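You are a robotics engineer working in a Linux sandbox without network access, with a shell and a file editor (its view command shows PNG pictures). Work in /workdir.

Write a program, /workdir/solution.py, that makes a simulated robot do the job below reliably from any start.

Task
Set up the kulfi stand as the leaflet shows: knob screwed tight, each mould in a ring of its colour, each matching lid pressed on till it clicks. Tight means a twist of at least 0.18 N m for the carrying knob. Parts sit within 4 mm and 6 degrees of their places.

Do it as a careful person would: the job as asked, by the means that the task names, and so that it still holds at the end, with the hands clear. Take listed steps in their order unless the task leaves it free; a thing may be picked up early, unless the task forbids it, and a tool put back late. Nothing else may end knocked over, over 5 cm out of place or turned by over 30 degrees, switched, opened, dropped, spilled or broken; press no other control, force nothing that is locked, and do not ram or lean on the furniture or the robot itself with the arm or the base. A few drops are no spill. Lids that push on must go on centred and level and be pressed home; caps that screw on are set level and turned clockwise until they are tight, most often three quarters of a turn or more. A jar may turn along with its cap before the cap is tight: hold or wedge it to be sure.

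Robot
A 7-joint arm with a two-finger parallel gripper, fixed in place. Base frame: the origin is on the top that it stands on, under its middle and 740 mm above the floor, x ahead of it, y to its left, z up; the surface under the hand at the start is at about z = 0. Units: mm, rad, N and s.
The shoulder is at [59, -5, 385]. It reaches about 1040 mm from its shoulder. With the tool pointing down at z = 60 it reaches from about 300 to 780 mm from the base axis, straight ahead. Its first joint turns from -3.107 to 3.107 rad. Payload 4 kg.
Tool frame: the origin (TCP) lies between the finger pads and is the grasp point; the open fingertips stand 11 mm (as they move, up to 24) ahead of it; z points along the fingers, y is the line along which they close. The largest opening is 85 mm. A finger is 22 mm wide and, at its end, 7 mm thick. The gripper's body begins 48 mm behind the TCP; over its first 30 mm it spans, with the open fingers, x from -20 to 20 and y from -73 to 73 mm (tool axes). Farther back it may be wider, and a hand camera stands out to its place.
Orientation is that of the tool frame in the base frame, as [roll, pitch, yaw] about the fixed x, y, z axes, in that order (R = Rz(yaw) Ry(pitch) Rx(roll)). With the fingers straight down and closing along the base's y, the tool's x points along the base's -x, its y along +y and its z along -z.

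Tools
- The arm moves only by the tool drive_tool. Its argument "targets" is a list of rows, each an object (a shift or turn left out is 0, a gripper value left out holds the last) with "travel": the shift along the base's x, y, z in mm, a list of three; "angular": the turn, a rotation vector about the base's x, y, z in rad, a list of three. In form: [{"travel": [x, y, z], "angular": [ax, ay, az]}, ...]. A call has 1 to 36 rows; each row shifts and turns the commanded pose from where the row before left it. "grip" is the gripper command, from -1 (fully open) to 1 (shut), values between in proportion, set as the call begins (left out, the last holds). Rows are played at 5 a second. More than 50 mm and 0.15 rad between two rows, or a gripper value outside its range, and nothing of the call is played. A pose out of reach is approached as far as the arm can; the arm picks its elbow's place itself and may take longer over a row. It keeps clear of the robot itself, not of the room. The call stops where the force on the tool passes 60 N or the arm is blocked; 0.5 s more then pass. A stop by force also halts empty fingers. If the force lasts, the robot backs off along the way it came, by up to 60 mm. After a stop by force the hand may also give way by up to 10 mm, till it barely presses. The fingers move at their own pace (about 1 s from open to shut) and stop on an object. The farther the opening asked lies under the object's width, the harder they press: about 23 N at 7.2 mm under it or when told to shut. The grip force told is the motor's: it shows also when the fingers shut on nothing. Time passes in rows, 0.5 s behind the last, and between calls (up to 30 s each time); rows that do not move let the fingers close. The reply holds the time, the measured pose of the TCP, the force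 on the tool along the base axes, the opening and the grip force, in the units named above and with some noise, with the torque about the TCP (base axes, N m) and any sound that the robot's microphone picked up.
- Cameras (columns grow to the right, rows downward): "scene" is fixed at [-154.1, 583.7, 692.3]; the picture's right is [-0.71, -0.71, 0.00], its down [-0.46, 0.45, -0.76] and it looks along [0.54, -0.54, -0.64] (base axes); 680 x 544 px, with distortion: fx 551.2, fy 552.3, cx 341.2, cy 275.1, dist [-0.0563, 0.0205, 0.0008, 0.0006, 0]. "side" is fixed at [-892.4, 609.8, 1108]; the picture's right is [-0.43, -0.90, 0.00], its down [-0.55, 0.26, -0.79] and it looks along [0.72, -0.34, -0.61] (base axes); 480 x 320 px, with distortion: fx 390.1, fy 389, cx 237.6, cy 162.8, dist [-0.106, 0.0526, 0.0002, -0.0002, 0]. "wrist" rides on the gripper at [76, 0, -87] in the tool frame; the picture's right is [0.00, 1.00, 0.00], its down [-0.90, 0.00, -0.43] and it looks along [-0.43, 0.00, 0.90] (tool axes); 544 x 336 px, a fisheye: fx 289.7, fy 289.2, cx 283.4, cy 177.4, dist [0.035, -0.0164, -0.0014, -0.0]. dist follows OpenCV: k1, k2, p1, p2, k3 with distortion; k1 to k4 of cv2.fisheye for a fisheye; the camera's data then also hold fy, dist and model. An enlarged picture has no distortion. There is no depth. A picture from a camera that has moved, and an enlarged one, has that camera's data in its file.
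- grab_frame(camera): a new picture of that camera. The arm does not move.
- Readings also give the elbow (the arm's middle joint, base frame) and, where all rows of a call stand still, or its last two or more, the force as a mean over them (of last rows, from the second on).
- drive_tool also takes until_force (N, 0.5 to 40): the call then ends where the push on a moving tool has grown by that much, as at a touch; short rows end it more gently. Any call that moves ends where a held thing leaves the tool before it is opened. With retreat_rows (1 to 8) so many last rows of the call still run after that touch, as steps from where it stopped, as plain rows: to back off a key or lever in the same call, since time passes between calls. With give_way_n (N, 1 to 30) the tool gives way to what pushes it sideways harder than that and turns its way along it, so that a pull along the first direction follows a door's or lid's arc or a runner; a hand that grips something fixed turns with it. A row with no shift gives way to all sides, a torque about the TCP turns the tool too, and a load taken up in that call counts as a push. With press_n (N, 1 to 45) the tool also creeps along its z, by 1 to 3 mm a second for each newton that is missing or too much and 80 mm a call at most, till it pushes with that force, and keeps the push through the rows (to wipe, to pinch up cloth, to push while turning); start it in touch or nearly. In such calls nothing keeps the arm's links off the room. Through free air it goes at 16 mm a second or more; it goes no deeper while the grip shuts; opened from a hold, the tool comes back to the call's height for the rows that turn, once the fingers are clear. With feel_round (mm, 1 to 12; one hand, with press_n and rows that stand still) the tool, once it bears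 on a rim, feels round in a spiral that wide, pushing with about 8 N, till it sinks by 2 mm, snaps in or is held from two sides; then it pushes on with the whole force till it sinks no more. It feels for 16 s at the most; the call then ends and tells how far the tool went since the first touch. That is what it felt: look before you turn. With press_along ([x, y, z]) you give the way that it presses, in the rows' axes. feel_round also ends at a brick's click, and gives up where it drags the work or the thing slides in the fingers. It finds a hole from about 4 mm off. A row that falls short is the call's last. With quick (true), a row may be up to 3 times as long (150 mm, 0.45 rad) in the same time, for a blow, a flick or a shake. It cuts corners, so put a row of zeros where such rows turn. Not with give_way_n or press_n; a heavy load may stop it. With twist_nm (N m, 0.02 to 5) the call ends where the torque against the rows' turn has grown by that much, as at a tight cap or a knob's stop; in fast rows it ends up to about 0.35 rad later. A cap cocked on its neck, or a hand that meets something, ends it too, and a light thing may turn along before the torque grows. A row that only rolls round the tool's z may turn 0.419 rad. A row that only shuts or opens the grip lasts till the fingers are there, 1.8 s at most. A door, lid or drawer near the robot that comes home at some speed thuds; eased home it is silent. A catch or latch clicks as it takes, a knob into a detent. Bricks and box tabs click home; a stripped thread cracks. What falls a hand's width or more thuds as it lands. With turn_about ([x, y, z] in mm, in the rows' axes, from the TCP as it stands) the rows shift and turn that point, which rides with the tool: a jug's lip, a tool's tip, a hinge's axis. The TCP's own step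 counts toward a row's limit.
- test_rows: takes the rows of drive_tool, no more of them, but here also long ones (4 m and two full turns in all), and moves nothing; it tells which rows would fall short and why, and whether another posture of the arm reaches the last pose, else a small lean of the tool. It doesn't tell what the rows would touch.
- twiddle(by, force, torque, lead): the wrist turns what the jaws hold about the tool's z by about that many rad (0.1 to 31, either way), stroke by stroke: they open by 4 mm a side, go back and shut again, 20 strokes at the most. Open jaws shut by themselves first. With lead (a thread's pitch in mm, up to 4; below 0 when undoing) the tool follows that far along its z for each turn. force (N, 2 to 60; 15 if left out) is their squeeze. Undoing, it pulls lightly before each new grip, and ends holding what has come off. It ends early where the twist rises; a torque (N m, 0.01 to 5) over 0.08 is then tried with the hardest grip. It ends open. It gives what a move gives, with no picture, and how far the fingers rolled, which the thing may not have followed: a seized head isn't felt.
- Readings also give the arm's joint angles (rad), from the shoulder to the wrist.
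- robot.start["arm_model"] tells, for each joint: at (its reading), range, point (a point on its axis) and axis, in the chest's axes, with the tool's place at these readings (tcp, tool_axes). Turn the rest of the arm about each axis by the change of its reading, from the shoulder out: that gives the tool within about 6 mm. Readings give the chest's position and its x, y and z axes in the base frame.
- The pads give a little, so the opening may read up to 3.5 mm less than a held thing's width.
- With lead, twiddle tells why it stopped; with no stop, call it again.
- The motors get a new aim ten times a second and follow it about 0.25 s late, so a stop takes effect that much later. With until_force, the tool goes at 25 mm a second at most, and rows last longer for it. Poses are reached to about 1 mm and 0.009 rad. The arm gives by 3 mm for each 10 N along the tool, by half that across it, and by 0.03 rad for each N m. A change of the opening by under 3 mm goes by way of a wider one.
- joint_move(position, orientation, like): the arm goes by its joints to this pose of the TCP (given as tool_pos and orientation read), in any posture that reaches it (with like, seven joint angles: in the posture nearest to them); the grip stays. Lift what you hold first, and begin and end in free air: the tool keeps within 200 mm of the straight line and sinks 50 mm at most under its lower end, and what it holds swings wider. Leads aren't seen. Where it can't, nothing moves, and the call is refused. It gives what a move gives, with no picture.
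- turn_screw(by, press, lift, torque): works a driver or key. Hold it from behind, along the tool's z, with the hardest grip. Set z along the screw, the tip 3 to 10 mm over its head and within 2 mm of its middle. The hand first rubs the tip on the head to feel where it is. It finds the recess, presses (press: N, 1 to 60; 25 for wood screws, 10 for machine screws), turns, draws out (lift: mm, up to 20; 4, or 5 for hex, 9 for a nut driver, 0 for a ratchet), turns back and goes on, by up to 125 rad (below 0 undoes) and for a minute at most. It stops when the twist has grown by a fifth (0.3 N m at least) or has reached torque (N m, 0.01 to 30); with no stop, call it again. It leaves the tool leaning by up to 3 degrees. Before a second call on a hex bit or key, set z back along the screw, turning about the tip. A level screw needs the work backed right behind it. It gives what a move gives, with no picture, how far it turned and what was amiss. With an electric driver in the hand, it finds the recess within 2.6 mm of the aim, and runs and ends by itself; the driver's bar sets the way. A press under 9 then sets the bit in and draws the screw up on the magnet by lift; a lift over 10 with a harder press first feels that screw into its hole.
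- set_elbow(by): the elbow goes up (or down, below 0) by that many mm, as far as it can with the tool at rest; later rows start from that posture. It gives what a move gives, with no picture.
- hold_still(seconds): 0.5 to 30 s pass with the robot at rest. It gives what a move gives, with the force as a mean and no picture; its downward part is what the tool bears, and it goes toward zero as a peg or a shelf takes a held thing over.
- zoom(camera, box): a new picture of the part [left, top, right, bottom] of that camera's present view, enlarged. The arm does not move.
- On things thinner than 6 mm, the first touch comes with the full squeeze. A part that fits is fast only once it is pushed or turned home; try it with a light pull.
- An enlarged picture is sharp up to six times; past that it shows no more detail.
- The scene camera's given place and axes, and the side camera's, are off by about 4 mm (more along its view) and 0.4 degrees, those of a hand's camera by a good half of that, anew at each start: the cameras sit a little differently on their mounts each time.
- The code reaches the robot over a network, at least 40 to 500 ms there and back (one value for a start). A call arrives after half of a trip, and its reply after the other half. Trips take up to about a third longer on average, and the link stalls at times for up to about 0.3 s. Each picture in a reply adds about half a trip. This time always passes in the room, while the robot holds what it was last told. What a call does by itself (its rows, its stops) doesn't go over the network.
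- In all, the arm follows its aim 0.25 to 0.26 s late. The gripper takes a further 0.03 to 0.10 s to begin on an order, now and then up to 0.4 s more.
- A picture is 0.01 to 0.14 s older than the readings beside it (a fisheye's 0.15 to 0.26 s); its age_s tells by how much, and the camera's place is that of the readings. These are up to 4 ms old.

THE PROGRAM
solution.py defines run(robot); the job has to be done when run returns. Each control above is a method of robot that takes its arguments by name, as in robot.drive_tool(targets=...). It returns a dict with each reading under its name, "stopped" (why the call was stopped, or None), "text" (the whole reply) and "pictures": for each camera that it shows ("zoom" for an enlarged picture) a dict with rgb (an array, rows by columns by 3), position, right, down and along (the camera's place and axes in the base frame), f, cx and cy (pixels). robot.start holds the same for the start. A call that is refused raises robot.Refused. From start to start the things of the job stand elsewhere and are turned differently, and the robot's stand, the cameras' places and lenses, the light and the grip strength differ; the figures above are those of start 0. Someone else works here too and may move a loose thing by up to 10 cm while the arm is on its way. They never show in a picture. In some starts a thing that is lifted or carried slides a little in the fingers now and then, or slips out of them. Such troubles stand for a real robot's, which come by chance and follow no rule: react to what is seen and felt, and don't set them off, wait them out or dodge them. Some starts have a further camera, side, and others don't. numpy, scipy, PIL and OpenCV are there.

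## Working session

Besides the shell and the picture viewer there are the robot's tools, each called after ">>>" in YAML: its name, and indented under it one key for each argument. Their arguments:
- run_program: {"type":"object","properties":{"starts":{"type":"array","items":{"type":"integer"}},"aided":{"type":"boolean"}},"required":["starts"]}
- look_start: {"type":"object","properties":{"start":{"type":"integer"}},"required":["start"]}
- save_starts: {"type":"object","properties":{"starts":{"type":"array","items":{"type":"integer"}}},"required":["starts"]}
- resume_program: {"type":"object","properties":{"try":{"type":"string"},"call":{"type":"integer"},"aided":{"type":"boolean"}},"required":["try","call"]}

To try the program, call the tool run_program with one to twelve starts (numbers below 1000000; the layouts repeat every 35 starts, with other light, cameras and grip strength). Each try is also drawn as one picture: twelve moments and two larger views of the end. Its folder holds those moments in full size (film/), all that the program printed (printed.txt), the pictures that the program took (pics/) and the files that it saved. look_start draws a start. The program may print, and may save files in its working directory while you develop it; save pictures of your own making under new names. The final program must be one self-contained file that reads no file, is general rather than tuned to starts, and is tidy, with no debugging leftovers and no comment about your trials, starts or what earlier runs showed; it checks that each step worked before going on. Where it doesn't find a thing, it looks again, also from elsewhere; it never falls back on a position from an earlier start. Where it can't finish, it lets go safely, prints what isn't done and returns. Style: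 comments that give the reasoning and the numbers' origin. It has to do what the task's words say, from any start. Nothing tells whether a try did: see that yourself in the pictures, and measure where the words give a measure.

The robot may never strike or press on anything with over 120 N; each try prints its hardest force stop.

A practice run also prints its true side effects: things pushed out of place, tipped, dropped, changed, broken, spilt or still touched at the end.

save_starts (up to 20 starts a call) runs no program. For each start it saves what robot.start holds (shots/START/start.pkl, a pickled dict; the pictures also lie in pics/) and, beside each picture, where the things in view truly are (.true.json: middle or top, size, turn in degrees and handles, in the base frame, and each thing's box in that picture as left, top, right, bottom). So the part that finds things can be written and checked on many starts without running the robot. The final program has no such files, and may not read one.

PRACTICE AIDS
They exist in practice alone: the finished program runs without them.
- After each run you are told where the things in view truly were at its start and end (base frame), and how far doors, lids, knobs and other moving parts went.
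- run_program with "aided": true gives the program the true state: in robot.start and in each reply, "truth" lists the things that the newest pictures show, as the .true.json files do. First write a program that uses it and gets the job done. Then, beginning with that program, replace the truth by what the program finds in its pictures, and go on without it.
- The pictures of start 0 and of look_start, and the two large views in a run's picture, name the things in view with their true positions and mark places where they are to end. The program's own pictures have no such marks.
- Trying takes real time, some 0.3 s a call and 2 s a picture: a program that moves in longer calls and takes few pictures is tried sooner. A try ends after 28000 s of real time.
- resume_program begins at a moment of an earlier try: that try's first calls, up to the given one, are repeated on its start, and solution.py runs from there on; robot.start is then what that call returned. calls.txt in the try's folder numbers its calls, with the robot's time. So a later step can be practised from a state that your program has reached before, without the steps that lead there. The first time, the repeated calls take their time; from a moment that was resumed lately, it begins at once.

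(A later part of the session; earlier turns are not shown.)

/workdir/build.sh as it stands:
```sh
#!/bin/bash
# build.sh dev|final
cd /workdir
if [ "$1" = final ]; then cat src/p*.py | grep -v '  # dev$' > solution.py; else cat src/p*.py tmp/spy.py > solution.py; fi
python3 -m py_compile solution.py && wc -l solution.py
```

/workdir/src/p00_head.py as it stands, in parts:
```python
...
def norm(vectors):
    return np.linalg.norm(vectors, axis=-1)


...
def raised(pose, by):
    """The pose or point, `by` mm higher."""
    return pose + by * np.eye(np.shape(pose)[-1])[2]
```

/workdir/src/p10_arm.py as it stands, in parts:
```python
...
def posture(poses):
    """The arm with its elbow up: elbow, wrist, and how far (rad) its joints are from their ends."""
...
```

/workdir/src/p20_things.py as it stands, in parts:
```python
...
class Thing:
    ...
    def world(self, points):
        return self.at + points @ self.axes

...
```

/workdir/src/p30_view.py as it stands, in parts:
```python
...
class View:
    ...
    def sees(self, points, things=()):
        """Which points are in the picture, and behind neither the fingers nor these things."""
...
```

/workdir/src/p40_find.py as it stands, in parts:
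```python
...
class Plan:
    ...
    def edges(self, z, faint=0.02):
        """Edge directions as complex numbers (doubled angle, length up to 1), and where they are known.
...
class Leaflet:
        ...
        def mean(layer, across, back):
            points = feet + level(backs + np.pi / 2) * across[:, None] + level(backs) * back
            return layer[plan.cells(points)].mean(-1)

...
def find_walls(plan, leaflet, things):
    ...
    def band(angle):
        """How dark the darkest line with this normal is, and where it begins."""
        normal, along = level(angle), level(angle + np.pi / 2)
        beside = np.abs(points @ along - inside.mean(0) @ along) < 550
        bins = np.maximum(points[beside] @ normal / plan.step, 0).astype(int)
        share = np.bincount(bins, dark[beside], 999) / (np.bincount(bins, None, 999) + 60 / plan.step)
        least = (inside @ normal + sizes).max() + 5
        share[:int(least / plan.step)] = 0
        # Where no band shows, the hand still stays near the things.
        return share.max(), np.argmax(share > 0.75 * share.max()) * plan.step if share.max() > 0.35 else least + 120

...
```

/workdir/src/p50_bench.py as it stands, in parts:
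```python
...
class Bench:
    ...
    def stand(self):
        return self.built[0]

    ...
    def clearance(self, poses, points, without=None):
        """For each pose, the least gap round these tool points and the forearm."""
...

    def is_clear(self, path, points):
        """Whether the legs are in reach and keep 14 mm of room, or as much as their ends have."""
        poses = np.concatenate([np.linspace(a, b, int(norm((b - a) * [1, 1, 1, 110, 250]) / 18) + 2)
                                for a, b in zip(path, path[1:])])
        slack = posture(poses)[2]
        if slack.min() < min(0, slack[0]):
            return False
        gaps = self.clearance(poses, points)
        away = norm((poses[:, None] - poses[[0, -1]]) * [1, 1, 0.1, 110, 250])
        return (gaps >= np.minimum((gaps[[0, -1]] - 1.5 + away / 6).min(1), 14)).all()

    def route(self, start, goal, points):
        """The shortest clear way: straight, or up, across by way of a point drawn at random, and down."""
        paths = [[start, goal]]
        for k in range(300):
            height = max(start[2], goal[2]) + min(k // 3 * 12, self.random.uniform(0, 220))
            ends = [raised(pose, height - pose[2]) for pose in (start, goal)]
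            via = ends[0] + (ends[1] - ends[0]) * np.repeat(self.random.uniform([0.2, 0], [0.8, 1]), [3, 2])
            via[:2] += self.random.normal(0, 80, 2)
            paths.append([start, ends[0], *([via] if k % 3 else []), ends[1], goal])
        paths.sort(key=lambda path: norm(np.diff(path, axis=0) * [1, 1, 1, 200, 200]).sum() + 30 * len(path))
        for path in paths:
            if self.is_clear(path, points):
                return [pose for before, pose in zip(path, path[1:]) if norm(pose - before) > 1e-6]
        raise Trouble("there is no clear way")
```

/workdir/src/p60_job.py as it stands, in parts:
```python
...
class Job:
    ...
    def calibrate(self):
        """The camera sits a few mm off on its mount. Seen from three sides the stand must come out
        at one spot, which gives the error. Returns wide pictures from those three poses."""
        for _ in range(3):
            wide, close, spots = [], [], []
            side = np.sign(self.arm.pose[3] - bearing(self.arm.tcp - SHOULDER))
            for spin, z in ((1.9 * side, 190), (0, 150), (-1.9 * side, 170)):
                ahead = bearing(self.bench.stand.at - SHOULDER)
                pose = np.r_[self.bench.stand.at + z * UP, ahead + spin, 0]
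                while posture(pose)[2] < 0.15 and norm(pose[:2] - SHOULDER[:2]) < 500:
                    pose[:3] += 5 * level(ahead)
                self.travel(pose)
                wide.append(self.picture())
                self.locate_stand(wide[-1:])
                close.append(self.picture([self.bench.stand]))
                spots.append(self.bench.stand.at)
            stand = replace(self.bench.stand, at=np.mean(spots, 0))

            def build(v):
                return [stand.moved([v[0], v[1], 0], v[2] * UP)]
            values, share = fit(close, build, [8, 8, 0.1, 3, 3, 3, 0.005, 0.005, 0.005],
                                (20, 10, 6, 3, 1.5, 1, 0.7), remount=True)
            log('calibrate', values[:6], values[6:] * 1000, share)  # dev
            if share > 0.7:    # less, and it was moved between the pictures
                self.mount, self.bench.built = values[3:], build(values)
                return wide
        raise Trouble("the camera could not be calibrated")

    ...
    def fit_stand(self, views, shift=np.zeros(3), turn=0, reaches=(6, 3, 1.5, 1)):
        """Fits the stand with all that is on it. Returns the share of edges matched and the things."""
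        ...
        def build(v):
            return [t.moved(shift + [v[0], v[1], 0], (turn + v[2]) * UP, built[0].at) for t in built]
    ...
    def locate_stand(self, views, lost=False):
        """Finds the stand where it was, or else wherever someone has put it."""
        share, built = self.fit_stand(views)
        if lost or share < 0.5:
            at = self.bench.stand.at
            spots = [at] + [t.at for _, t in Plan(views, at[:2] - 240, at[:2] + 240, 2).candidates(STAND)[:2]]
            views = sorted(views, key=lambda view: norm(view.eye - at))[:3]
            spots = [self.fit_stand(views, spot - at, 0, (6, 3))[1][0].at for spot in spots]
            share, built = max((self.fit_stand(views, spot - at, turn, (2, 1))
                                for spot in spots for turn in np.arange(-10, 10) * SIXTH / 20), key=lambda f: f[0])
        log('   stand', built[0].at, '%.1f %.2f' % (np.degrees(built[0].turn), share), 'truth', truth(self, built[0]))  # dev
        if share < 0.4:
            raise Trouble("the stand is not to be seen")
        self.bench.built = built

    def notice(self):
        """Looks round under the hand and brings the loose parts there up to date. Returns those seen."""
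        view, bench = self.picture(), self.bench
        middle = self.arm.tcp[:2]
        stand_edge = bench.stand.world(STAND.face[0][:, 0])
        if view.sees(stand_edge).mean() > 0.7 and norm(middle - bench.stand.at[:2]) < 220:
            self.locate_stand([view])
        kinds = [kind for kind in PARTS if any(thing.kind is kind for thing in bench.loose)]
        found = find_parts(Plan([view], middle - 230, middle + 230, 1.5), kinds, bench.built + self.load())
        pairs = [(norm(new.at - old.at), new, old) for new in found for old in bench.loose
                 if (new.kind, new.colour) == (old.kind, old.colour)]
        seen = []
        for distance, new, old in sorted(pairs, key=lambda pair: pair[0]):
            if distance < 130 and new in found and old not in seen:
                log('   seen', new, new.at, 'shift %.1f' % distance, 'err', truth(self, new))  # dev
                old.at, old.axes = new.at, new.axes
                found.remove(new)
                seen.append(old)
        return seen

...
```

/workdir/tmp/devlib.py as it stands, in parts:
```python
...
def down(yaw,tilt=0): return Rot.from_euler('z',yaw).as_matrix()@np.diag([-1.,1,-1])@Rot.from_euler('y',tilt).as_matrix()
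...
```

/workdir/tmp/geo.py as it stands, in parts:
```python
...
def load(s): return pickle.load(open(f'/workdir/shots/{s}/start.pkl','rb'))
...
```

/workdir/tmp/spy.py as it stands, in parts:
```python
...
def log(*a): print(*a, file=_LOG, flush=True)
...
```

```bash
cd /workdir && python3 - <<'E'
p='src/p50_bench.py'; s=open(p).read()
a=s.index("    def is_clear(self"); b=s.index("        paths = [[start, goal]]")
s=s[:a]+'''    def is_clear(self, path, points, tight):
        """Whether the legs are in reach and keep 14 mm of room; near the two ends, `tight` will do."""
        poses = np.concatenate([np.linspace(a, b, int(norm((b - a) * [1, 1, 1, 110, 250]) / 18) + 2)
                                for a, b in zip(path, path[1:])])
        slack = posture(poses)[2]
        if slack.min() < min(0, slack[0] - 0.02):
            return False
        aside = norm((poses[:, None] - poses[[0, -1]]) * [1, 1, 0, 110, 250])
        return (self.clearance(poses, points) >= np.minimum((tight + aside / 6).min(1), 14)).all()

    def route(self, start, goal, points):
        """The shortest clear way: straight, or up, across by way of a point drawn at random, and down."""
        over = np.array([self.clearance(raised(np.array([start, goal]), z), points) for z in range(0, 121, 8)])
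        tight = np.maximum(over.min(0) - 1.5, np.minimum(over[0] - 1.5, 1))
'''+s[b:]
s=s.replace("if self.is_clear(path, points):","if self.is_clear(path, points, tight):")
open(p,'w').write(s)
p='src/p40_find.py'; s=open(p).read()
s=s.replace("least = (inside @ normal + sizes).max() + 5","least = max((inside @ normal + sizes).max() + 5, 400)    # the robot itself needs 400")
open(p,'w').write(s)
p='src/p60_job.py'; s=open(p).read()
s=s.replace('''        share, built = self.fit_stand(views)
        if lost or share < 0.5:''','''        # A seat has edges 2 mm apart, so the fit can catch a wrong one, 0.03 rad round the stand.
        share, built = max((self.fit_stand(views, turn=turn) for turn in (0, -0.03, 0.03)), key=lambda f: f[0])
        if lost or share < 0.5:''')
s=s.replace('''                self.mount, self.bench.built = values[3:], build(values)
''','''                self.mount, self.bench.built = values[3:], build(values)
                self.locate_stand(close)
''')
s=s.replace('''            if distance < 130 and new in found and old not in seen:''','''            whole = view.sees(new.world(new.edges(view.eye)[0])).mean() > 0.8
            if distance < (130 if whole else 5) and new in found and old not in seen:''')
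open(p,'w').write(s)
E
./build.sh dev
```

```text
1301 solution.py
```

>>> run_program:
  starts: [14,16,2,8]
  aided: true

```text
start 14: the program crashed; ended at 315 s after 210 calls; force stops 0; side effects: none; picture: runs/017_start14/film.png
truly, at the start (base frame, mm): kulfi stand middle [465.0, -23.0, 44.0], turned -39.0 degrees; spacer tube middle [356.0, -197.0, 18.0], turned 68.0 degrees; ring rack middle [335.0, 177.0, 15.0], turned 75.0 degrees; kulfi mould middle [733.0, -112.0, 40.0], turned 50.0 degrees; kulfi mould middle [813.0, -137.0, 40.0], turned -178.0 degrees; kulfi mould middle [796.0, -34.0, 40.0], turned 173.0 degrees; kulfi mould middle [407.0, -330.0, 40.0], turned 79.0 degrees; kulfi mould middle [554.0, 91.0, 40.0], turned 47.0 degrees; kulfi mould middle [645.0, 31.0, 40.0], turned -32.0 degrees; carrying knob middle [378.0, -127.0, 29.0], turned 62.0 degrees; mould lid middle [646.0, -304.0, 7.0], turned -42.0 degrees; mould lid middle [692.0, -53.0, 7.0], turned 147.0 degrees; mould lid middle [585.0, -140.0, 7.0], turned 0.0 degrees; mould lid middle [556.0, -404.0, 7.0], turned -119.0 degrees; mould lid middle [453.0, -211.0, 7.0], turned -7.0 degrees; mould lid middle [672.0, -207.0, 7.0], turned -70.0 degrees
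truly, at the end (base frame, mm): kulfi stand middle [466.0, -24.0, 44.0], turned -41.0 degrees; spacer tube middle [466.0, -24.0, 25.0], turned 66.0 degrees; ring rack middle [466.0, -23.0, 58.0], turned 78.0 degrees; kulfi mould middle [733.0, -112.0, 40.0], turned 50.0 degrees; kulfi mould middle [813.0, -137.0, 40.0], turned -178.0 degrees; kulfi mould middle [796.0, -34.0, 40.0], turned 173.0 degrees; kulfi mould middle [407.0, -330.0, 40.0], turned 79.0 degrees; kulfi mould middle [513.0, -64.0, 47.0], turned 60.0 degrees; kulfi mould middle [549.0, -251.0, 40.0], turned -83.0 degrees; carrying knob middle [466.0, -24.0, 101.0], turned 40.0 degrees; mould lid middle [646.0, -304.0, 7.0], turned -42.0 degrees; mould lid middle [692.0, -53.0, 7.0], turned 147.0 degrees; mould lid middle [585.0, -140.0, 7.0], turned 0.0 degrees; mould lid middle [556.0, -404.0, 7.0], turned -119.0 degrees; mould lid middle [453.0, -211.0, 7.0], turned -7.0 degrees; mould lid middle [672.0, -207.0, 7.0], turned -70.0 degrees
Traceback (most recent call last):
  File "solution.py", line 1265, in run
    job.fit_next(kind)
    ~~~~~~~~~~~~^^^^^^
  File "solution.py", line 1247, in fit_next
    self.pick(next((part for part in parts if self.best_grip(part)[0] > 8), parts[0]))
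    ~~~~~~~~~^^^^^^^^^^^^^^^^^^^^^^^^^^^^^^^^^^^^^^^^^^^^^^^^^^^^^^^^^^^^^^^^^^^^^^^^^
  File "solution.py", line 1055, in pick
    raise Lost(part)
<run_path>.Lost: pink mould

start 16: the program crashed; ended at 4 s after 1 calls; force stops 0; side effects: none; picture: runs/017_start16/film.png
truly, at the start (base frame, mm): kulfi stand middle [475.0, -37.0, 44.0], turned -44.0 degrees; spacer tube middle [467.0, 122.0, 18.0], turned -49.0 degrees; ring rack middle [276.0, 106.0, 15.0], turned -16.0 degrees; kulfi mould middle [628.0, -9.0, 40.0], turned 136.0 degrees; kulfi mould middle [362.0, -214.0, 40.0], turned -38.0 degrees; kulfi mould middle [778.0, 26.0, 40.0], turned 41.0 degrees; kulfi mould middle [838.0, -87.0, 40.0], turned -82.0 degrees; kulfi mould middle [729.0, -33.0, 40.0], turned -87.0 degrees; kulfi mould middle [657.0, -89.0, 40.0], turned 89.0 degrees; carrying knob middle [577.0, 37.0, 29.0], turned -46.0 degrees; mould lid middle [482.0, -235.0, 7.0], turned -152.0 degrees; mould lid middle [412.0, -323.0, 7.0], turned -82.0 degrees; mould lid middle [583.0, -262.0, 7.0], turned -14.0 degrees; mould lid middle [682.0, -294.0, 7.0], turned 61.0 degrees; mould lid middle [558.0, -168.0, 7.0], turned -31.0 degrees; mould lid middle [736.0, -157.0, 7.0], turned -142.0 degrees
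truly, at the end (base frame, mm): kulfi stand middle [475.0, -37.0, 44.0], turned -44.0 degrees; spacer tube middle [467.0, 122.0, 18.0], turned -49.0 degrees; ring rack middle [276.0, 106.0, 15.0], turned -16.0 degrees; kulfi mould middle [628.0, -9.0, 40.0], turned 136.0 degrees; kulfi mould middle [362.0, -214.0, 40.0], turned -38.0 degrees; kulfi mould middle [778.0, 26.0, 40.0], turned 41.0 degrees; kulfi mould middle [838.0, -87.0, 40.0], turned -82.0 degrees; kulfi mould middle [729.0, -33.0, 40.0], turned -87.0 degrees; kulfi mould middle [657.0, -89.0, 40.0], turned 89.0 degrees; carrying knob middle [577.0, 37.0, 29.0], turned -46.0 degrees; mould lid middle [482.0, -235.0, 7.0], turned -152.0 degrees; mould lid middle [412.0, -323.0, 7.0], turned -82.0 degrees; mould lid middle [583.0, -262.0, 7.0], turned -14.0 degrees; mould lid middle [682.0, -294.0, 7.0], turned 61.0 degrees; mould lid middle [558.0, -168.0, 7.0], turned -31.0 degrees; mould lid middle [736.0, -157.0, 7.0], turned -142.0 degrees
Traceback (most recent call last):
  File "solution.py", line 1262, in run
    job.survey()
    ~~~~~~~~~~^^
  File "solution.py", line 855, in survey
    views = self.sweep(spin, offsets) + self.sweep(-spin, offsets[:0:-1] + 0.2 * np.sign(spin))
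            ~~~~~~~~~~^^^^^^^^^^^^^^^
  File "solution.py", line 845, in sweep
    self.arm.follow(arc[1:])
    ~~~~~~~~~~~~~~~^^^^^^^^^
  File "solution.py", line 150, in follow
    if self.drive(part, **options):
       ~~~~~~~~~~^^^^^^^^^^^^^^^^^
  File "solution.py", line 127, in drive
    raise Trouble("a pose was out of reach")
<run_path>.Trouble: a pose was out of reach

start 2: the program ran to its end; ended at 626 s after 409 calls; force stops 0; side effects: none; picture: runs/017_start2/film.png
truly, at the start (base frame, mm): kulfi stand middle [420.0, -58.0, 44.0], turned -138.0 degrees; spacer tube middle [489.0, 126.0, 18.0], turned 98.0 degrees; ring rack middle [226.0, 110.0, 15.0], turned -48.0 degrees; kulfi mould middle [685.0, -168.0, 40.0], turned -152.0 degrees; kulfi mould middle [574.0, -25.0, 40.0], turned -178.0 degrees; kulfi mould middle [623.0, 45.0, 40.0], turned 15.0 degrees; kulfi mould middle [413.0, -229.0, 40.0], turned -45.0 degrees; kulfi mould middle [849.0, -10.0, 40.0], turned -104.0 degrees; kulfi mould middle [796.0, 68.0, 40.0], turned -113.0 degrees; carrying knob middle [321.0, 276.0, 29.0], turned -94.0 degrees; mould lid middle [448.0, -313.0, 7.0], turned 178.0 degrees; mould lid middle [744.0, -100.0, 7.0], turned -9.0 degrees; mould lid middle [653.0, -239.0, 7.0], turned 175.0 degrees; mould lid middle [589.0, -287.0, 7.0], turned -71.0 degrees; mould lid middle [493.0, -192.0, 7.0], turned -22.0 degrees; mould lid middle [602.0, -150.0, 7.0], turned -44.0 degrees
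truly, at the end (base frame, mm): kulfi stand middle [420.0, -58.0, 44.0], turned -138.0 degrees; spacer tube middle [420.0, -57.0, 25.0], turned 96.0 degrees; ring rack middle [420.0, -57.0, 58.0], turned -138.0 degrees; kulfi mould middle [376.0, -98.0, 47.0], turned 153.0 degrees; kulfi mould middle [435.0, -118.0, 47.0], turned -176.0 degrees; kulfi mould middle [362.0, -39.0, 47.0], turned 70.0 degrees; kulfi mould middle [466.0, -15.0, 47.0], turned -67.0 degrees; kulfi mould middle [406.0, 4.0, 47.0], turned -170.0 degrees; kulfi mould middle [480.0, -76.0, 47.0], turned -128.0 degrees; carrying knob middle [421.0, -57.0, 101.0], turned -112.0 degrees; mould lid middle [466.0, -15.0, 84.0], turned -175.0 degrees; mould lid middle [435.0, -118.0, 84.0], turned -3.0 degrees; mould lid middle [480.0, -76.0, 84.0], turned 179.0 degrees; mould lid middle [376.0, -98.0, 84.0], turned -91.0 degrees; mould lid middle [406.0, 4.0, 84.0], turned 145.0 degrees; mould lid middle [362.0, -39.0, 84.0], turned -141.0 degrees

start 8: the program crashed; ended at 452 s after 287 calls; force stops 0; side effects: none; picture: runs/017_start8/film.png
truly, at the start (base frame, mm): kulfi stand middle [396.0, -50.0, 44.0], turned -45.0 degrees; spacer tube middle [373.0, 207.0, 18.0], turned -120.0 degrees; ring rack middle [234.0, 119.0, 15.0], turned -37.0 degrees; kulfi mould middle [554.0, -95.0, 40.0], turned -76.0 degrees; kulfi mould middle [331.0, -191.0, 40.0], turned 24.0 degrees; kulfi mould middle [673.0, -42.0, 40.0], turned 117.0 degrees; kulfi mould middle [806.0, -95.0, 40.0], turned 103.0 degrees; kulfi mould middle [493.0, -252.0, 40.0], turned 89.0 degrees; kulfi mould middle [536.0, -21.0, 40.0], turned 47.0 degrees; carrying knob middle [423.0, 125.0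, 29.0], turned 103.0 degrees; mould lid middle [360.0, -261.0, 7.0], turned -30.0 degrees; mould lid middle [418.0, -373.0, 7.0], turned -26.0 degrees; mould lid middle [682.0, -161.0, 7.0], turned -114.0 degrees; mould lid middle [588.0, -334.0, 7.0], turned 106.0 degrees; mould lid middle [469.0, -176.0, 7.0], turned -59.0 degrees; mould lid middle [606.0, -4.0, 7.0], turned -119.0 degrees
truly, at the end (base frame, mm): kulfi stand middle [396.0, -50.0, 44.0], turned -45.0 degrees; spacer tube middle [396.0, -50.0, 25.0], turned -116.0 degrees; ring rack middle [396.0, -49.0, 58.0], turned -45.0 degrees; kulfi mould middle [440.0, -93.0, 47.0], turned -78.0 degrees; kulfi mould middle [337.0, -66.0, 47.0], turned 83.0 degrees; kulfi mould middle [412.0, 11.0, 47.0], turned 167.0 degrees; kulfi mould middle [352.0, -7.0, 47.0], turned 49.0 degrees; kulfi mould middle [584.0, -104.0, 17.0], turned 14.0 degrees; kulfi mould middle [380.0, -110.0, 47.0], turned 46.0 degrees; carrying knob middle [396.0, -49.0, 101.0], turned 89.0 degrees; mould lid middle [360.0, -261.0, 7.0], turned -30.0 degrees; mould lid middle [418.0, -373.0, 7.0], turned -26.0 degrees; mould lid middle [682.0, -161.0, 7.0], turned -114.0 degrees; mould lid middle [588.0, -334.0, 7.0], turned 106.0 degrees; mould lid middle [468.0, -178.0, 7.0], turned -57.0 degrees; mould lid middle [606.0, -4.0, 7.0], turned -119.0 degrees
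Traceback (most recent call last):
  File "solution.py", line 1265, in run
    job.fit_next(kind)
    ~~~~~~~~~~~~^^^^^^
  File "solution.py", line 1249, in fit_next
    self.set_down()
    ~~~~~~~~~~~~~^^
  File "solution.py", line 1234, in set_down
    self.travel(raised(pose, 95))
    ~~~~~~~~~~~^^^^^^^^^^^^^^^^^^
  File "solution.py", line 996, in travel
    arm.follow(self.bench.route(arm.pose, goal, points))
    ~~~~~~~~~~^^^^^^^^^^^^^^^^^^^^^^^^^^^^^^^^^^^^^^^^^^
  File "solution.py", line 151, in follow
    raise Trouble(self.state["stopped"])
<run_path>.Trouble: stopped in row 5: the held thing left the tool; the commanded pose is now the measured one
```

```bash
cd /workdir && cat > tmp/lg.sh <<'E'
#!/bin/bash
# lg.sh run from to [width]: compact log between call numbers
awk -v a=$2 -v b=$3 '/^#[0-9]+ /{n=substr($1,2)+0} n>=a&&n<=b' /workdir/runs/$1/log.txt | grep -v recognise | sed -e 's/drive_tool //' -e "s/{'camera': 'wrist'.*//" -e "s/'turn_about': \[[^]]*\], //" -e "s/\('grip': -\?[01]\.[0-9][0-9]\)[0-9]*/\1/" -e "s/'d': \[0.0, 0.0, 0.0\]//" -e "s/'//g" -e "s/ q \[[^]]*\]//" -e "s/; the commanded pose is now the measured one//" | cut -c1-${4:-200}
E
tmp/lg.sh 017_start14 186 210; echo; tmp/lg.sh 017_start8 262 290; echo; cat runs/017_start16/log.txt; python3 -c "
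import pickle;d=pickle.load(open('shots/16/start.pkl','rb'));print(d['tool_pos'],d['orientation'],d['joint angles'])"
```

```text
#186 {n: 1, d: [0.8, 0.1, -0.4]} t 283.3 [527.0, -2.0, 132.2] F [-0.3, 0.5, 0.4] Mz 0.04 w 38.6  
#187 {until_force: 5, n: 2, d: [0.0, 0.0, -48.5]} t 286.0 [526.2, -3.9, 90.9] F [0.1, -0.1, -0.2] Mz -0.03 w 38.6 stopped in row 2: the force on the tool changed by as much as was asked; the commanded
   inserted 4.2 None
#188 {n: 5, d: [0.0, 0.0, 47.8]} t 287.5 [525.1, -1.1, 139.0] F [0.2, 0.0, -0.5] Mz -0.01 w 38.6  
place pink mould [524.94  -3.72   7.  ] merit 26.2 [526.9   -1.87  86.71  -2.23   0.02]
#189 {n: 4, d: [1.8, -0.8, 44.7]} t 289.0 [528.8, -3.1, 184.4] F [-0.2, 0.2, 0.4] Mz -0.05 w 38.6  
#190 zoom 
   held pink mould moved [ 0.5   0.06 -1.93] axis [ 0. -0.  0.] 1.00 err [-1.4, -2.4, 5.6]
   stand [466.06 -23.52   0.  ] 18.5 0.78 truth [0.1, 0.5, -0.5, -0.5]
#191 {n: 6, d: [-1.4, 1.7, -53.6]} t 290.9 [526.5, -3.6, 129.0] F [-0.6, 0.6, -0.3] Mz 0.01 w 38.6  
#192 {n: 1, d: [0.7, 1.5, 1.2]} t 291.8 [527.9, -1.1, 130.6] F [-0.4, 0.1, -0.9] Mz 0.0 w 38.6  
#193 {until_force: 5, n: 2, d: [0.0, 0.0, -48.8]} t 294.4 [527.5, -0.7, 91.4] F [-0.2, -1.6, 1.3] Mz -0.01 w 38.6 stopped in row 2: the force on the tool changed by as much as was asked; the commanded
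   inserted 6.7 None
#194 {n: 4, d: [0.0, 0.0, 45.4]} t 295.7 [527.0, 1.8, 135.3] F [0.0, 0.1, 0.1] Mz 0.02 w 39.1  
place pink mould [524.85  -3.84   7.  ] merit 24.9 [527.37  -1.37  84.75  -2.23   0.03]
#195 {n: 5, d: [0.4, -3.2, 46.5]} t 297.4 [527.8, -2.2, 181.2] F [-0.1, -0.2, -0.2] Mz 0.02 w 39.1  
#196 zoom 
   held pink mould moved [ 4.55 -0.81 -1.28] axis [-0.06  0.01  0.  ] 0.83 err [-1.3, -2.7, 7.8]
   stand [466.27 -23.63   0.  ] 18.5 0.77 truth [0.3, 0.4, -0.5, -0.5]
#197 {n: 6, d: [-1.0, 1.0, -51.5]} t 299.3 [528.1, -2.2, 131.2] F [0.7, 0.4, 1.1] Mz -0.01 w 39.1  
#198 {n: 1, d: [-0.7, 0.4, -1.0]} t 300.1 [526.7, -2.1, 130.4] F [0.6, -0.2, 0.2] Mz 0.0 w 39.1  
#199 {n: 1, d: [0.3, 0.3, -0.5]} t 300.8 [527.6, -1.4, 129.1] F [0.0, 0.0, -0.8] Mz 0.0 w 39.1  
#200 {until_force: 5, n: 2, d: [0.0, 0.0, -48.4]} t 303.3 [526.8, -1.8, 91.4] F [-2.9, -2.0, 2.1] Mz 0.0 w 38.6 stopped in row 2: the force on the tool changed by as much as was asked; the commanded p
   inserted 7.7 None
#201 {n: 4, d: [0.0, 0.0, 44.3]} t 304.6 [528.3, -1.3, 137.0] F [0.1, 0.1, 0.0] Mz -0.01 w 38.6  
set down pink mould [ 549.16 -256.04    0.  ] 27.041846027944924 [ 550.72 -253.22   76.71   -2.18   -0.04]
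#202 {n: 12, d: [22.4, -251.9, 34.7]} t 307.7 [548.7, -254.5, 169.6] F [0.4, -0.6, 0.5] Mz -0.02 w 38.6  
#203 zoom 
   held pink mould moved [ 3.29 -0.39 -2.43] axis [-0.03  0.    0.  ] 0.64 err [-2.1, -3.2, 9.2]
#204 {n: 5, d: [2.4, 2.5, -83.0]} t 309.3 [549.3, -249.4, 87.6] F [-0.7, 0.1, -0.8] Mz 0.0 w 38.6  
#205 {until_force: 3, n: 1, d: [0.0, 0.0, -17.0]} t 310.4 [549.0, -249.0, 84.1] F [-0.4, 0.0, 0.4] Mz -0.02 w 38.6 stopped in row 1: the force on the tool changed by as much as was asked; the commande
#206 {grip: -0.12, n: 1, } t 311.4 [549.0, -249.0, 84.0] F [0.1, 0.0, 0.7] Mz 0.0 w 48.0  
#207 {n: 4, d: [0.0, 0.0, 41.0]} t 312.8 [549.8, -250.8, 125.0] F [0.0, 0.2, -0.2] Mz -0.03 w 48.0  
#208 {grip: -0.36, n: 1, } t 313.8 [549.8, -250.8, 124.9] F [-0.4, 0.3, 0.6] Mz 0.02 w 57.8  
pick pink mould [ 546.97 -252.68    0.  ] merit 27.4 [ 546.97 -252.68   84.64   -2.18    0.  ]
#209 {n: 3, d: [-2.8, -1.9, 14.7]} t 315.1 [547.7, -253.0, 139.5] F [0.1, 0.0, -0.4] Mz -0.03 w 57.8  
#210 grab_frame 
   seen yellow lid [ 452.67 -210.9     0.  ] shift 0.6 err [-0.3, 0.1, -0.5]
   seen pink lid [ 584.94 -140.98    0.  ] shift 0.7 err [-0.1, -1.0, -0.5]
   seen green lid [ 645.32 -304.1     0.  ] shift 1.2 err [-0.7, -0.1, -0.5]
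   seen yellow lid [681.96 -66.61   0.  ] shift 17.8 err [-10.0, -13.6, -0.5]
   seen pink lid [ 570.22 -217.61    0.  ] shift 101.5 err [-14.8, -77.6, -0.5]

#262 zoom 
   held yellow mould moved [-0.36 -0.12 -1.02] axis [0.01 0.   0.  ] 0.76 err [0.7, 0.7, 0.8]
#263 {n: 5, d: [-0.3, -0.7, -83.8]} t 419.8 [572.9, -167.4, 95.3] F [-0.2, 0.1, -0.3] Mz 0.0 w 38.7  
#264 {until_force: 3, n: 1, d: [0.0, 0.0, -17.0]} t 421.3 [573.2, -167.7, 84.5] F [0.8, -0.5, 0.4] Mz 0.02 w 38.7 stopped in row 1: the force on the tool changed by as much as was asked; the commanded
#265 {grip: -0.12, n: 1, } t 422.3 [573.2, -167.7, 84.4] F [0.5, 0.1, 0.1] Mz 0.01 w 48.6  
#266 {n: 4, d: [0.0, 0.0, 40.6]} t 423.8 [573.1, -168.2, 124.8] F [-0.4, -1.0, -0.2] Mz 0.0 w 48.6  
#267 {grip: -0.36, n: 1, } t 425.1 [572.8, -168.6, 124.9] F [0.0, 0.2, -0.8] Mz 0.01 w 58.1  
pick yellow mould [ 573.19 -167.31    0.  ] merit 5.4 [ 573.19 -167.31   84.64    1.26    0.  ]
#268 {n: 3, d: [0.4, 1.3, 14.7]} t 426.8 [573.7, -167.3, 139.3] F [0.0, -0.4, 0.3] Mz 0.0 w 58.1  
#269 grab_frame 
   stand [397.28 -48.74   0.  ] 14.5 0.60 truth [1.3, 1.3, -0.5, -0.5]
   seen yellow mould [ 573.13 -167.06    0.  ] shift 0.3 err [0.1, 0.9, 0.0]
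   seen pink lid [ 681.02 -160.49    0.  ] shift 0.3 err [-1.0, 0.5, -0.5]
   seen yellow lid [ 468.57 -174.95    0.  ] shift 0.3 err [-0.4, 1.1, -0.5]
#270 {n: 4, d: [-0.6, 0.2, -31.8]} t 428.7 [573.0, -167.6, 107.7] F [0.2, 0.1, -0.6] Mz 0.01 w 58.1  
#271 {until_force: 6, n: 1, d: [0.1, 0.5, -23.1]} t 430.3 [572.9, -166.8, 84.5] F [-0.2, 0.6, 0.7] Mz 0.01 w 58.1  
#272 {grip: 1.0, n: 1, } t 431.7 [572.9, -166.9, 84.9] F [-1.0, -0.4, 0.3] Mz 0.02 w 38.2  
#273 {n: 3, d: [0.0, 0.0, 18.0]} t 433.0 [573.2, -166.8, 102.1] F [0.4, -0.5, 0.6] Mz -0.01 w 38.2  
place None None merit -inf None
set down yellow mould [ 574.35 -168.27    0.  ] 27.408180291884054 [ 574.11 -168.11   84.9     1.25    0.  ]
#274 {n: 5, d: [0.9, -1.3, 77.8]} t 434.7 [573.9, -169.0, 180.3] F [-0.3, 0.3, 0.9] Mz 0.0 w 38.2  
#275 zoom 
   held yellow mould moved [-0.08 -0.02 -1.46] axis [0.01 0.   0.  ] 0.79 err [0.0, 0.4, 0.9]
#276 {n: 5, d: [-0.1, -0.2, -84.9]} t 436.6 [574.2, -167.4, 95.7] F [0.4, 0.5, 0.4] Mz 0.03 w 38.2  
#277 {until_force: 3, n: 1, d: [0.0, 0.0, -17.0]} t 438.1 [574.1, -167.7, 84.9] F [0.1, -0.9, 0.3] Mz -0.01 w 38.2 stopped in row 1: the force on the tool changed by as much as was asked; the commande
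#278 {grip: -0.12, n: 1, } t 439.3 [574.1, -167.7, 84.8] F [0.7, -0.5, 0.2] Mz -0.03 w 48.7  
#279 {n: 4, d: [0.0, 0.0, 40.2]} t 440.8 [574.8, -167.5, 124.9] F [-0.5, 0.2, -0.6] Mz 0.0 w 48.7  
#280 {grip: -0.36, n: 1, } t 442.2 [574.6, -167.4, 124.6] F [-0.5, -0.4, 0.5] Mz 0.01 w 58.5  
pick yellow mould [ 574.57 -166.98    0.  ] merit 5.4 [ 574.57 -166.98   84.64    1.26    0.  ]
#281 {n: 3, d: [-0.0, 0.4, 15.0]} t 443.8 [574.9, -167.7, 139.9] F [-0.2, 0.3, -0.9] Mz -0.04 w 58.5  
#282 grab_frame 
   stand [397.72 -48.6    0.  ] 14.7 0.59 truth [1.7, 1.4, -0.5, -0.3]
   seen pink lid [ 681.32 -160.15    0.  ] shift 0.5 err [-0.7, 0.9, -0.5]
   seen yellow lid [ 469.04 -174.58    0.  ] shift 0.6 err [0.0, 1.4, -0.5]
   seen yellow mould [ 574.89 -166.38    0.  ] shift 0.7 err [-0.1, 0.6, 0.0]
#283 {n: 4, d: [-0.0, 1.3, -32.4]} t 445.8 [574.2, -166.0, 108.0] F [-0.3, -0.7, 0.0] Mz -0.03 w 58.5  
#284 {until_force: 6, n: 1, d: [0.7, -0.4, -23.4]} t 447.4 [575.5, -166.4, 84.4] F [0.4, -0.1, -0.4] Mz 0.03 w 58.5  
#285 {grip: 1.0, n: 1, } t 448.7 [575.3, -166.3, 84.2] F [-0.9, 0.2, 0.0] Mz 0.04 w 38.2  
#286 {n: 3, d: [0.0, 0.0, 18.0]} t 450.0 [574.6, -166.8, 101.8] F [-0.7, 0.3, -1.2] Mz 0.04 w 38.2  
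place None None merit -inf None
set down yellow mould [ 574.35 -168.27    0.  ] 27.429580420956004 [ 574.45 -168.09   84.2     1.25    0.  ]
#287 {n: 5, d: [-0.1, -1.3, 77.4]} t 452.0 [574.3, -167.1, 179.1] F [-0.3, -0.4, -1.0] Mz 0.01 w 0.1 stopped in row 5: the held thing left the tool 

#1 drive_tool {'n': 17, 'd': [-191.0, 374.1, -39.4]} t 3.8 [298.1, 295.3, 329.1] F [-0.8, 0.7, 0.2] Mz -0.02 w 85.3 q [ 3.1 -0.7  1.6  1.9  0.7  1.3  1.1]  {'out of reach, approached as far as the arm can': 'row 13 (row 13: joint 1 at its end (1 is at the shoulder); short by 13.0 mm and 0.017 rad)'}
[439.1, -32.5, 369.4] [3.142, 0.002, 3.142] [2.063, -0.71, 1.501, 1.77, 0.714, 1.464, 2.466]
```

```bash
cd /workdir && grep -E "rings|^place|^   done|^   held|inserted|fitted" runs/017_start8/log.txt | cut -c1-170 | sed -n '10,50p'; echo; tail -14 runs/017_start14/log.txt | grep recognise; grep -E "^   held.*mould" runs/017_start14/log.txt
```

```text
   done rack clicked False truth ([0.3, 0.9, -0.8, 0.1], {'centre': [396.0, -50.0, 58.0], 'yaw': -45.0, 'tilt': 0, 'foot_top_z': [43.0, 73.0]})
   rings ['', 'pink', 'green', 'yellow', 'pink', 'green']
place black knob [396.09 -49.23  80.  ] merit 27.4 [396.14 -48.45 140.9   -1.98  -0.  ]
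   held black knob moved [-1.3   0.59  0.13] axis [ 0.02 -0.    0.  ] 0.86 err [-0.1, -0.0, -0.6]
   inserted 0.1 None
   fitted black knob [-0.19  0.2   0.19] [ 0. -0.] 0.97 err [-0.3, -0.0, 0.7]
   done black knob clicked False truth ([-0.3, -0.0, 0.7], {'centre': [396.0, -49.0, 101.0], 'yaw': 89.0, 'tilt': 0, 'foot_top_z': [73.0, 130.0]})
place pink mould [ 382.27 -108.64    7.  ] merit 27.4 [ 382.49 -108.92   91.6    -1.24   -0.  ]
   held pink mould moved [-1.47  0.95  1.78] axis [ 0. -0.  0.] 0.82 err [-1.1, 1.0, -2.2]
   inserted -1.8 None
   fitted pink mould [ 0.16  0.11 -1.72] [-0.   -0.01] 0.78 err [-0.3, -0.1, -1.7]
   done pink mould clicked False truth ([-0.3, -0.1, -1.7], {'centre': [380.0, -110.0, 47.0], 'yaw': 46.0, 'tilt': 0, 'foot_top_z': [7.0, 87.0]})
place yellow mould [336.11 -66.27   7.  ] merit 26.7 [336.84 -66.32  91.7   -0.24  -0.  ]
   held yellow mould moved [-1.49  0.01  2.04] axis [ 0.  0. -0.] 0.90 err [-1.1, 0.4, -1.5]
   inserted -1.8 None
   fitted yellow mould [ 0.57  0.08 -2.09] [0. 0.] 0.79 err [-0.5, 0.7, -2.1]
   done yellow mould clicked False truth ([-0.5, 0.7, -2.1], {'centre': [337.0, -66.0, 47.0], 'yaw': 83.0, 'tilt': 0, 'foot_top_z': [7.0, 87.0]})
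place green mould [439.45 -93.52   7.  ] merit 27.4 [439.63 -93.43  91.7   -0.24  -0.  ]
   held green mould moved [0.64 0.23 0.99] axis [-0.01 -0.    0.  ] 0.86 err [0.9, -0.3, -1.3]
   inserted -0.9 None
   fitted green mould [ 0.36  0.04 -1.05] [-0.   -0.01] 0.86 err [0.0, -0.1, -1.1]
   done green mould clicked False truth ([0.0, -0.1, -1.1], {'centre': [440.0, -93.0, 47.0], 'yaw': -78.0, 'tilt': 0, 'foot_top_z': [7.0, 87.0]})
place pink mould [412.53  10.55   7.  ] merit 26.8 [412.64  10.8   91.9    0.68  -0.  ]
   held pink mould moved [-1.14  0.42  1.86] axis [ 0. -0.  0.] 0.83 err [-0.6, -0.8, -1.8]
   inserted -1.8 None
   fitted pink mould [ 0.08  0.28 -1.71] [-0. -0.] 0.86 err [-0.1, 0.1, -1.7]
   done pink mould clicked False truth ([-0.1, 0.1, -1.7], {'centre': [412.0, 11.0, 47.0], 'yaw': 167.0, 'tilt': 0, 'foot_top_z': [7.0, 87.0]})
place green mould [352.01  -5.15   7.  ] merit 11.3 [353.03  -3.05  90.9    1.29  -0.36]
   held green mould moved [ 1.59 -0.62 -0.38] axis [-0.02  0.01  0.01] 0.73 err [-0.1, 1.5, 0.2]
   inserted -0.2 None
   fitted green mould [-0.13 -0.11 -0.71] [ 0.01 -0.  ] 0.82 err [0.2, 0.7, -0.7]
   done green mould clicked False truth ([0.2, 0.7, -0.7], {'centre': [352.0, -7.0, 47.0], 'yaw': 49.0, 'tilt': 0, 'foot_top_z': [7.0, 87.0]})
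place None None merit -inf None
   held yellow mould moved [-0.67 -0.32 -0.95] axis [0.01 0.   0.  ] 0.77 err [-0.1, 0.7, 1.1]
place None None merit -inf None
   held yellow mould moved [-1.06 -0.54  1.34] axis [ 0.01  0.01 -0.  ] 0.83 err [0.3, -0.1, -2.1]
place None None merit -inf None
   held yellow mould moved [-1.28 -0.38  1.79] axis [ 0.01  0.   -0.  ] 0.82 err [-0.2, -0.3, -1.5]
place None None merit -inf None
   held yellow mould moved [-0.36 -0.12 -1.02] axis [0.01 0.   0.  ] 0.76 err [0.7, 0.7, 0.8]
place None None merit -inf None

     recognise yellow lid [ 452.67 -210.9     0.  ] 0.69 [-0.28  0.11 -0.94] 1
     recognise pink lid [ 584.94 -140.98    0.  ] 1.00 [-0.07  0.41  0.42] 1
     recognise mould [ 548.32 -251.82    0.  ] 0.68 [-0.95  0.35  0.16] 1
     recognise green lid [ 645.32 -304.1     0.  ] 0.97 [-0.31 -0.47 -0.44] 1
     recognise yellow lid [681.96 -66.61   0.  ] 0.65 [-0.76  0.15 -1.2 ] 1
     recognise pink mould [ 555.09 -197.56    0.  ] 0.32 [0.08 0.29 0.34] 1
     recognise pink lid [ 570.22 -217.61    0.  ] 0.38 [-0.66  0.31  0.19] 1
     recognise black mould [ 444.1  -133.39    0.  ] 0.41 [-0.26 -0.17  0.15] 1
   held yellow mould moved [ 1.2   0.12 -1.46] axis [-0. -0.  0.] 0.74 err [0.0, -2.0, 1.6]
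   held pink mould moved [ 0.64  0.52 -3.95] axis [ 0.02 -0.01  0.  ] 0.98 err [-1.5, -1.2, 4.5]
   held pink mould moved [ 0.5   0.06 -1.93] axis [ 0. -0.  0.] 1.00 err [-1.4, -2.4, 5.6]
   held pink mould moved [ 4.55 -0.81 -1.28] axis [-0.06  0.01  0.  ] 0.83 err [-1.3, -2.7, 7.8]
   held pink mould moved [ 3.29 -0.39 -2.43] axis [-0.03  0.    0.  ] 0.64 err [-2.1, -3.2, 9.2]
```

```bash
cd /workdir && grep -E "rings|^   done|^   held|inserted|fitted|tight|calibr|found" runs/017_start2/log.txt | sed -e "s/truth (\(\[[^]]*\]\).*'tilt': \([0-9]*\).*/\1 tilt \2/" | cut -c1-150
```

```text
calibrate [-0.23  0.05  0.   -0.09  0.68  1.46] [-0.98  1.6   0.64] 0.9085144927536232
found 16 15 [(np.float64(-45.0), np.int64(684)), (np.float64(45.0), np.int64(740)), (np.float64(135.0), 520)]
   held white spacer moved [-0.51  0.05  0.04] axis [0.02 0.   0.  ] 0.84 err [-0.2, 0.6, -0.4]
   inserted -0.2 None
   fitted white spacer [-0.17 -0.36 -0.04] [-0.01 -0.  ] 0.93 err [0.5, 0.2, -0.0]
   done white spacer clicked False [0.5, 0.2, -0.0] tilt 0
   held rack moved [-0.39 -0.03  1.1 ] axis [-0.    0.01 -0.  ] 0.89 err [0.1, -0.1, -0.7, 0.5]
   inserted -1.5 None
   fitted rack [-0.06 -0.07 -0.78] [0.01 0.  ] 0.93 err [0.5, -0.6, -0.8, 0.5]
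   done rack clicked False [0.5, -0.6, -0.8, 0.5] tilt 0
   rings ['pink', 'green', 'yellow', 'pink', 'green', 'yellow']
   held black knob moved [-1.09 -0.18  0.67] axis [0.01 0.   0.  ] 0.94 err [0.0, -0.1, -1.0]
   inserted -0.2 None
   tight [-0.1, 0.12, 0.15, 0.17, 0.24, 0.27, 0.29]
   fitted black knob [ 0.35 -0.09  0.37] [0. 0.] 0.95 err [0.1, -0.5, 0.9]
   done black knob clicked False [0.1, -0.5, 0.9] tilt 0
   held yellow mould moved [-0.65 -0.23 -1.44] axis [ 0.01 -0.    0.  ] 0.72 err [0.8, -0.6, 0.5]
   inserted 0.8 None
   fitted yellow mould [ 0.04 -0.15 -0.8 ] [-0.01  0.  ] 0.84 err [0.2, -1.0, -0.8]
   done yellow mould clicked False [0.2, -1.0, -0.8] tilt 0
   held green mould moved [-0.94 -0.53 -0.58] axis [ 0.01 -0.    0.  ] 0.79 err [0.0, -0.2, 1.0]
   inserted 0.7 None
   fitted green mould [-0.57  0.19 -1.57] [-0.01  0.  ] 0.87 err [0.4, -0.2, -1.6]
   done green mould clicked False [0.4, -0.2, -1.6] tilt 0
   held pink mould moved [-1.32  0.19  1.58] axis [ 0. -0.  0.] 0.87 err [0.2, 0.5, -1.9]
   inserted -1.8 None
   fitted pink mould [ 0.31 -0.15 -2.13] [-0.  0.] 0.78 err [-0.2, 0.5, -2.1]
   done pink mould clicked False [-0.2, 0.5, -2.1] tilt 0
   held green mould moved [-1.3   0.02  1.66] axis [0. 0. 0.] 0.85 err [-0.3, -0.7, -2.0]
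   inserted -1.6 None
   fitted green mould [-0.11  0.46 -2.51] [0.   0.01] 0.81 err [-0.5, -0.8, -2.5]
   done green mould clicked False [-0.5, -0.8, -2.5] tilt 0
   held pink mould moved [-0.9   0.17  1.08] axis [ 0. -0.  0.] 0.88 err [0.3, -0.7, -1.5]
   inserted -1.1 None
   fitted pink mould [ 0.52 -0.   -1.43] [-0.   -0.01] 0.86 err [0.1, 0.2, -1.4]
   done pink mould clicked False [0.1, 0.2, -1.4] tilt 0
   held yellow mould moved [-0.14 -0.76 -1.39] axis [0.01 0.01 0.  ] 0.78 err [0.1, -0.4, 1.4]
   inserted 1.0 None
   fitted yellow mould [ 0.03 -0.05  0.41] [0.01 0.01] 0.66 err [1.8, -0.9, 0.4]
   done yellow mould clicked False [1.8, -0.9, 0.4] tilt 0
   held yellow lid moved [-0.14 -0.29  1.24] axis [-0.01 -0.    0.  ] 0.91 err [0.3, -0.1, -1.3]
   fitted yellow mould [ 0.25  0.27 -0.06] [-0.01  0.01] 0.67 err [0.6, -0.8, -0.9]
   inserted 7.7 None
   held yellow lid moved [-0.18  0.22 -0.35] axis [ 0.01 -0.   -0.  ] 0.93 err [-0.2, -0.2, -0.6]
   fitted yellow mould [ 0.2  -0.12 -0.81] [ 0. -0.] 0.66 err [1.3, -0.0, -1.7]
   inserted 8.0 None
   held yellow lid moved [-0.18 -0.26 -0.41] axis [-0.   -0.01  0.  ] 1.00 err [0.7, 0.3, -0.8]
   fitted yellow mould [0.05 0.1  0.05] [0. 0.] 0.64 err [1.7, -0.2, -1.6]
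   inserted 6.7 None
   held yellow lid moved [0.06 0.02 0.51] axis [-0.   -0.01  0.  ] 1.00 err [0.7, 0.7, -1.4]
   held yellow lid moved [-1.12 -0.77  1.75] axis [-0. -0. -0.] 0.98 err [0.1, 0.3, -1.7]
   fitted yellow mould [-0.26 -0.33  0.71] [-0.01 -0.01] 0.75 err [1.5, -0.1, 1.1]
   inserted 5.7 None
   held yellow lid moved [-1.44  0.54 -0.5 ] axis [ 0.14 -0.    0.01] 0.98 err [0.0, -1.0, -1.2]
   fitted yellow mould [-0.44  0.09  0.29] [0.02 0.  ] 0.62 err [0.0, -0.5, -1.3]
   inserted 6.9 None
   held yellow lid moved [-0.04  0.17  0.3 ] axis [-0.05  0.   -0.01] 0.98 err [-0.4, -0.8, -2.0]
   fitted yellow mould [ 0.57  0.15 -0.13] [ 0. -0.] 0.55 err [0.8, -0.3, -1.5]
   inserted 6.9 None
   held yellow lid moved [ 0.73  0.15 -1.51] axis [-0.01  0.01 -0.  ] 1.00 err [0.3, -1.2, -1.8]
   held yellow lid moved [-0.9  -0.28  1.3 ] axis [-0.  0.  0.] 0.98 err [-0.4, -1.2, -1.1]
   fitted yellow mould [-0.12  0.13 -1.23] [-0.01  0.01] 0.56 err [0.6, -0.7, -0.1]
   inserted 6.7 None
   held yellow lid moved [ 0.12  0.18 -0.8 ] axis [0.01 0.01 0.  ] 0.98 err [0.2, -0.8, -1.4]
   fitted yellow mould [ 0.16  0.18 -1.04] [0. 0.] 0.63 err [0.6, -0.5, -1.2]
   inserted -1.6 snap
   fitted yellow lid [-1.13 -0.35 -2.08] [ 0.01 -0.  ] 0.79 err [0.9, -1.0, -2.6]
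   done yellow lid clicked True [0.9, -1.0, -2.6] tilt 0
   held pink lid moved [-0.25 -0.07  1.68] axis [-0.  0.  0.] 0.98 err [-0.5, 0.2, -1.3]
   fitted pink mould [ 0.11 -0.09 -0.05] [ 0.02 -0.01] 0.60 err [-0.6, -0.6, -2.2]
   inserted -1.9 snap
   fitted pink lid [ 0.03  0.49 -1.59] [-0. -0.] 0.83 err [-0.6, -0.5, -2.1]
   done pink lid clicked True [-0.6, -0.5, -2.1] tilt 0
   held green lid moved [-0.49  0.29  0.9 ] axis [-0.01 -0.    0.  ] 0.96 err [-0.2, 0.1, -0.7]
   fitted green mould [ 0.01  0.2  -0.4 ] [ 0.01 -0.02] 0.78 err [0.1, -0.2, -2.0]
   inserted -1.3 snap
   fitted green lid [ 0.48 -0.33 -1.42] [-0. -0.] 0.88 err [-0.2, -0.6, -1.9]
   done green lid clicked True [-0.2, -0.6, -1.9] tilt 0
   held green lid moved [-1.42  0.19  1.67] axis [-0.01  0.    0.  ] 0.96 err [-0.0, -1.4, -1.9]
   fitted green mould [ 0.3  -0.03  0.12] [ 0.01 -0.  ] 0.66 err [-0.1, -1.3, -2.4]
   inserted -1.5 snap
   fitted green lid [ 0.17  0.13 -2.08] [0. 0.] 0.91 err [-0.8, -1.5, -2.6]
   done green lid clicked True [-0.8, -1.5, -2.6] tilt 0
   held pink lid moved [-1.08 -0.4   1.78] axis [-0.01 -0.    0.  ] 0.98 err [0.9, -1.9, -1.5]
   fitted pink mould [-0.36 -0.59 -0.55] [-0.    0.01] 0.68 err [0.4, -1.6, -2.0]
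   inserted -1.6 snap
   fitted pink lid [ 0.31 -0.39 -1.48] [0.01 0.01] 0.89 err [0.7, -0.9, -2.0]
   done pink lid clicked True [0.7, -0.9, -2.0] tilt 0
   held yellow lid moved [-0.31  0.28  0.37] axis [0.09 0.   0.04] 0.89 err [0.9, 0.7, -0.4]
   fitted yellow mould [0. 0. 0.] [0. 0.] 0.00 err [1.6, -0.0, -1.5]
   inserted -0.9 snap
   fitted yellow lid [-0.12  0.43  0.53] [-0.  0.] 0.98 err [0.4, 0.5, 0.0]
   done yellow lid clicked True [0.4, 0.5, 0.0] tilt 0
```

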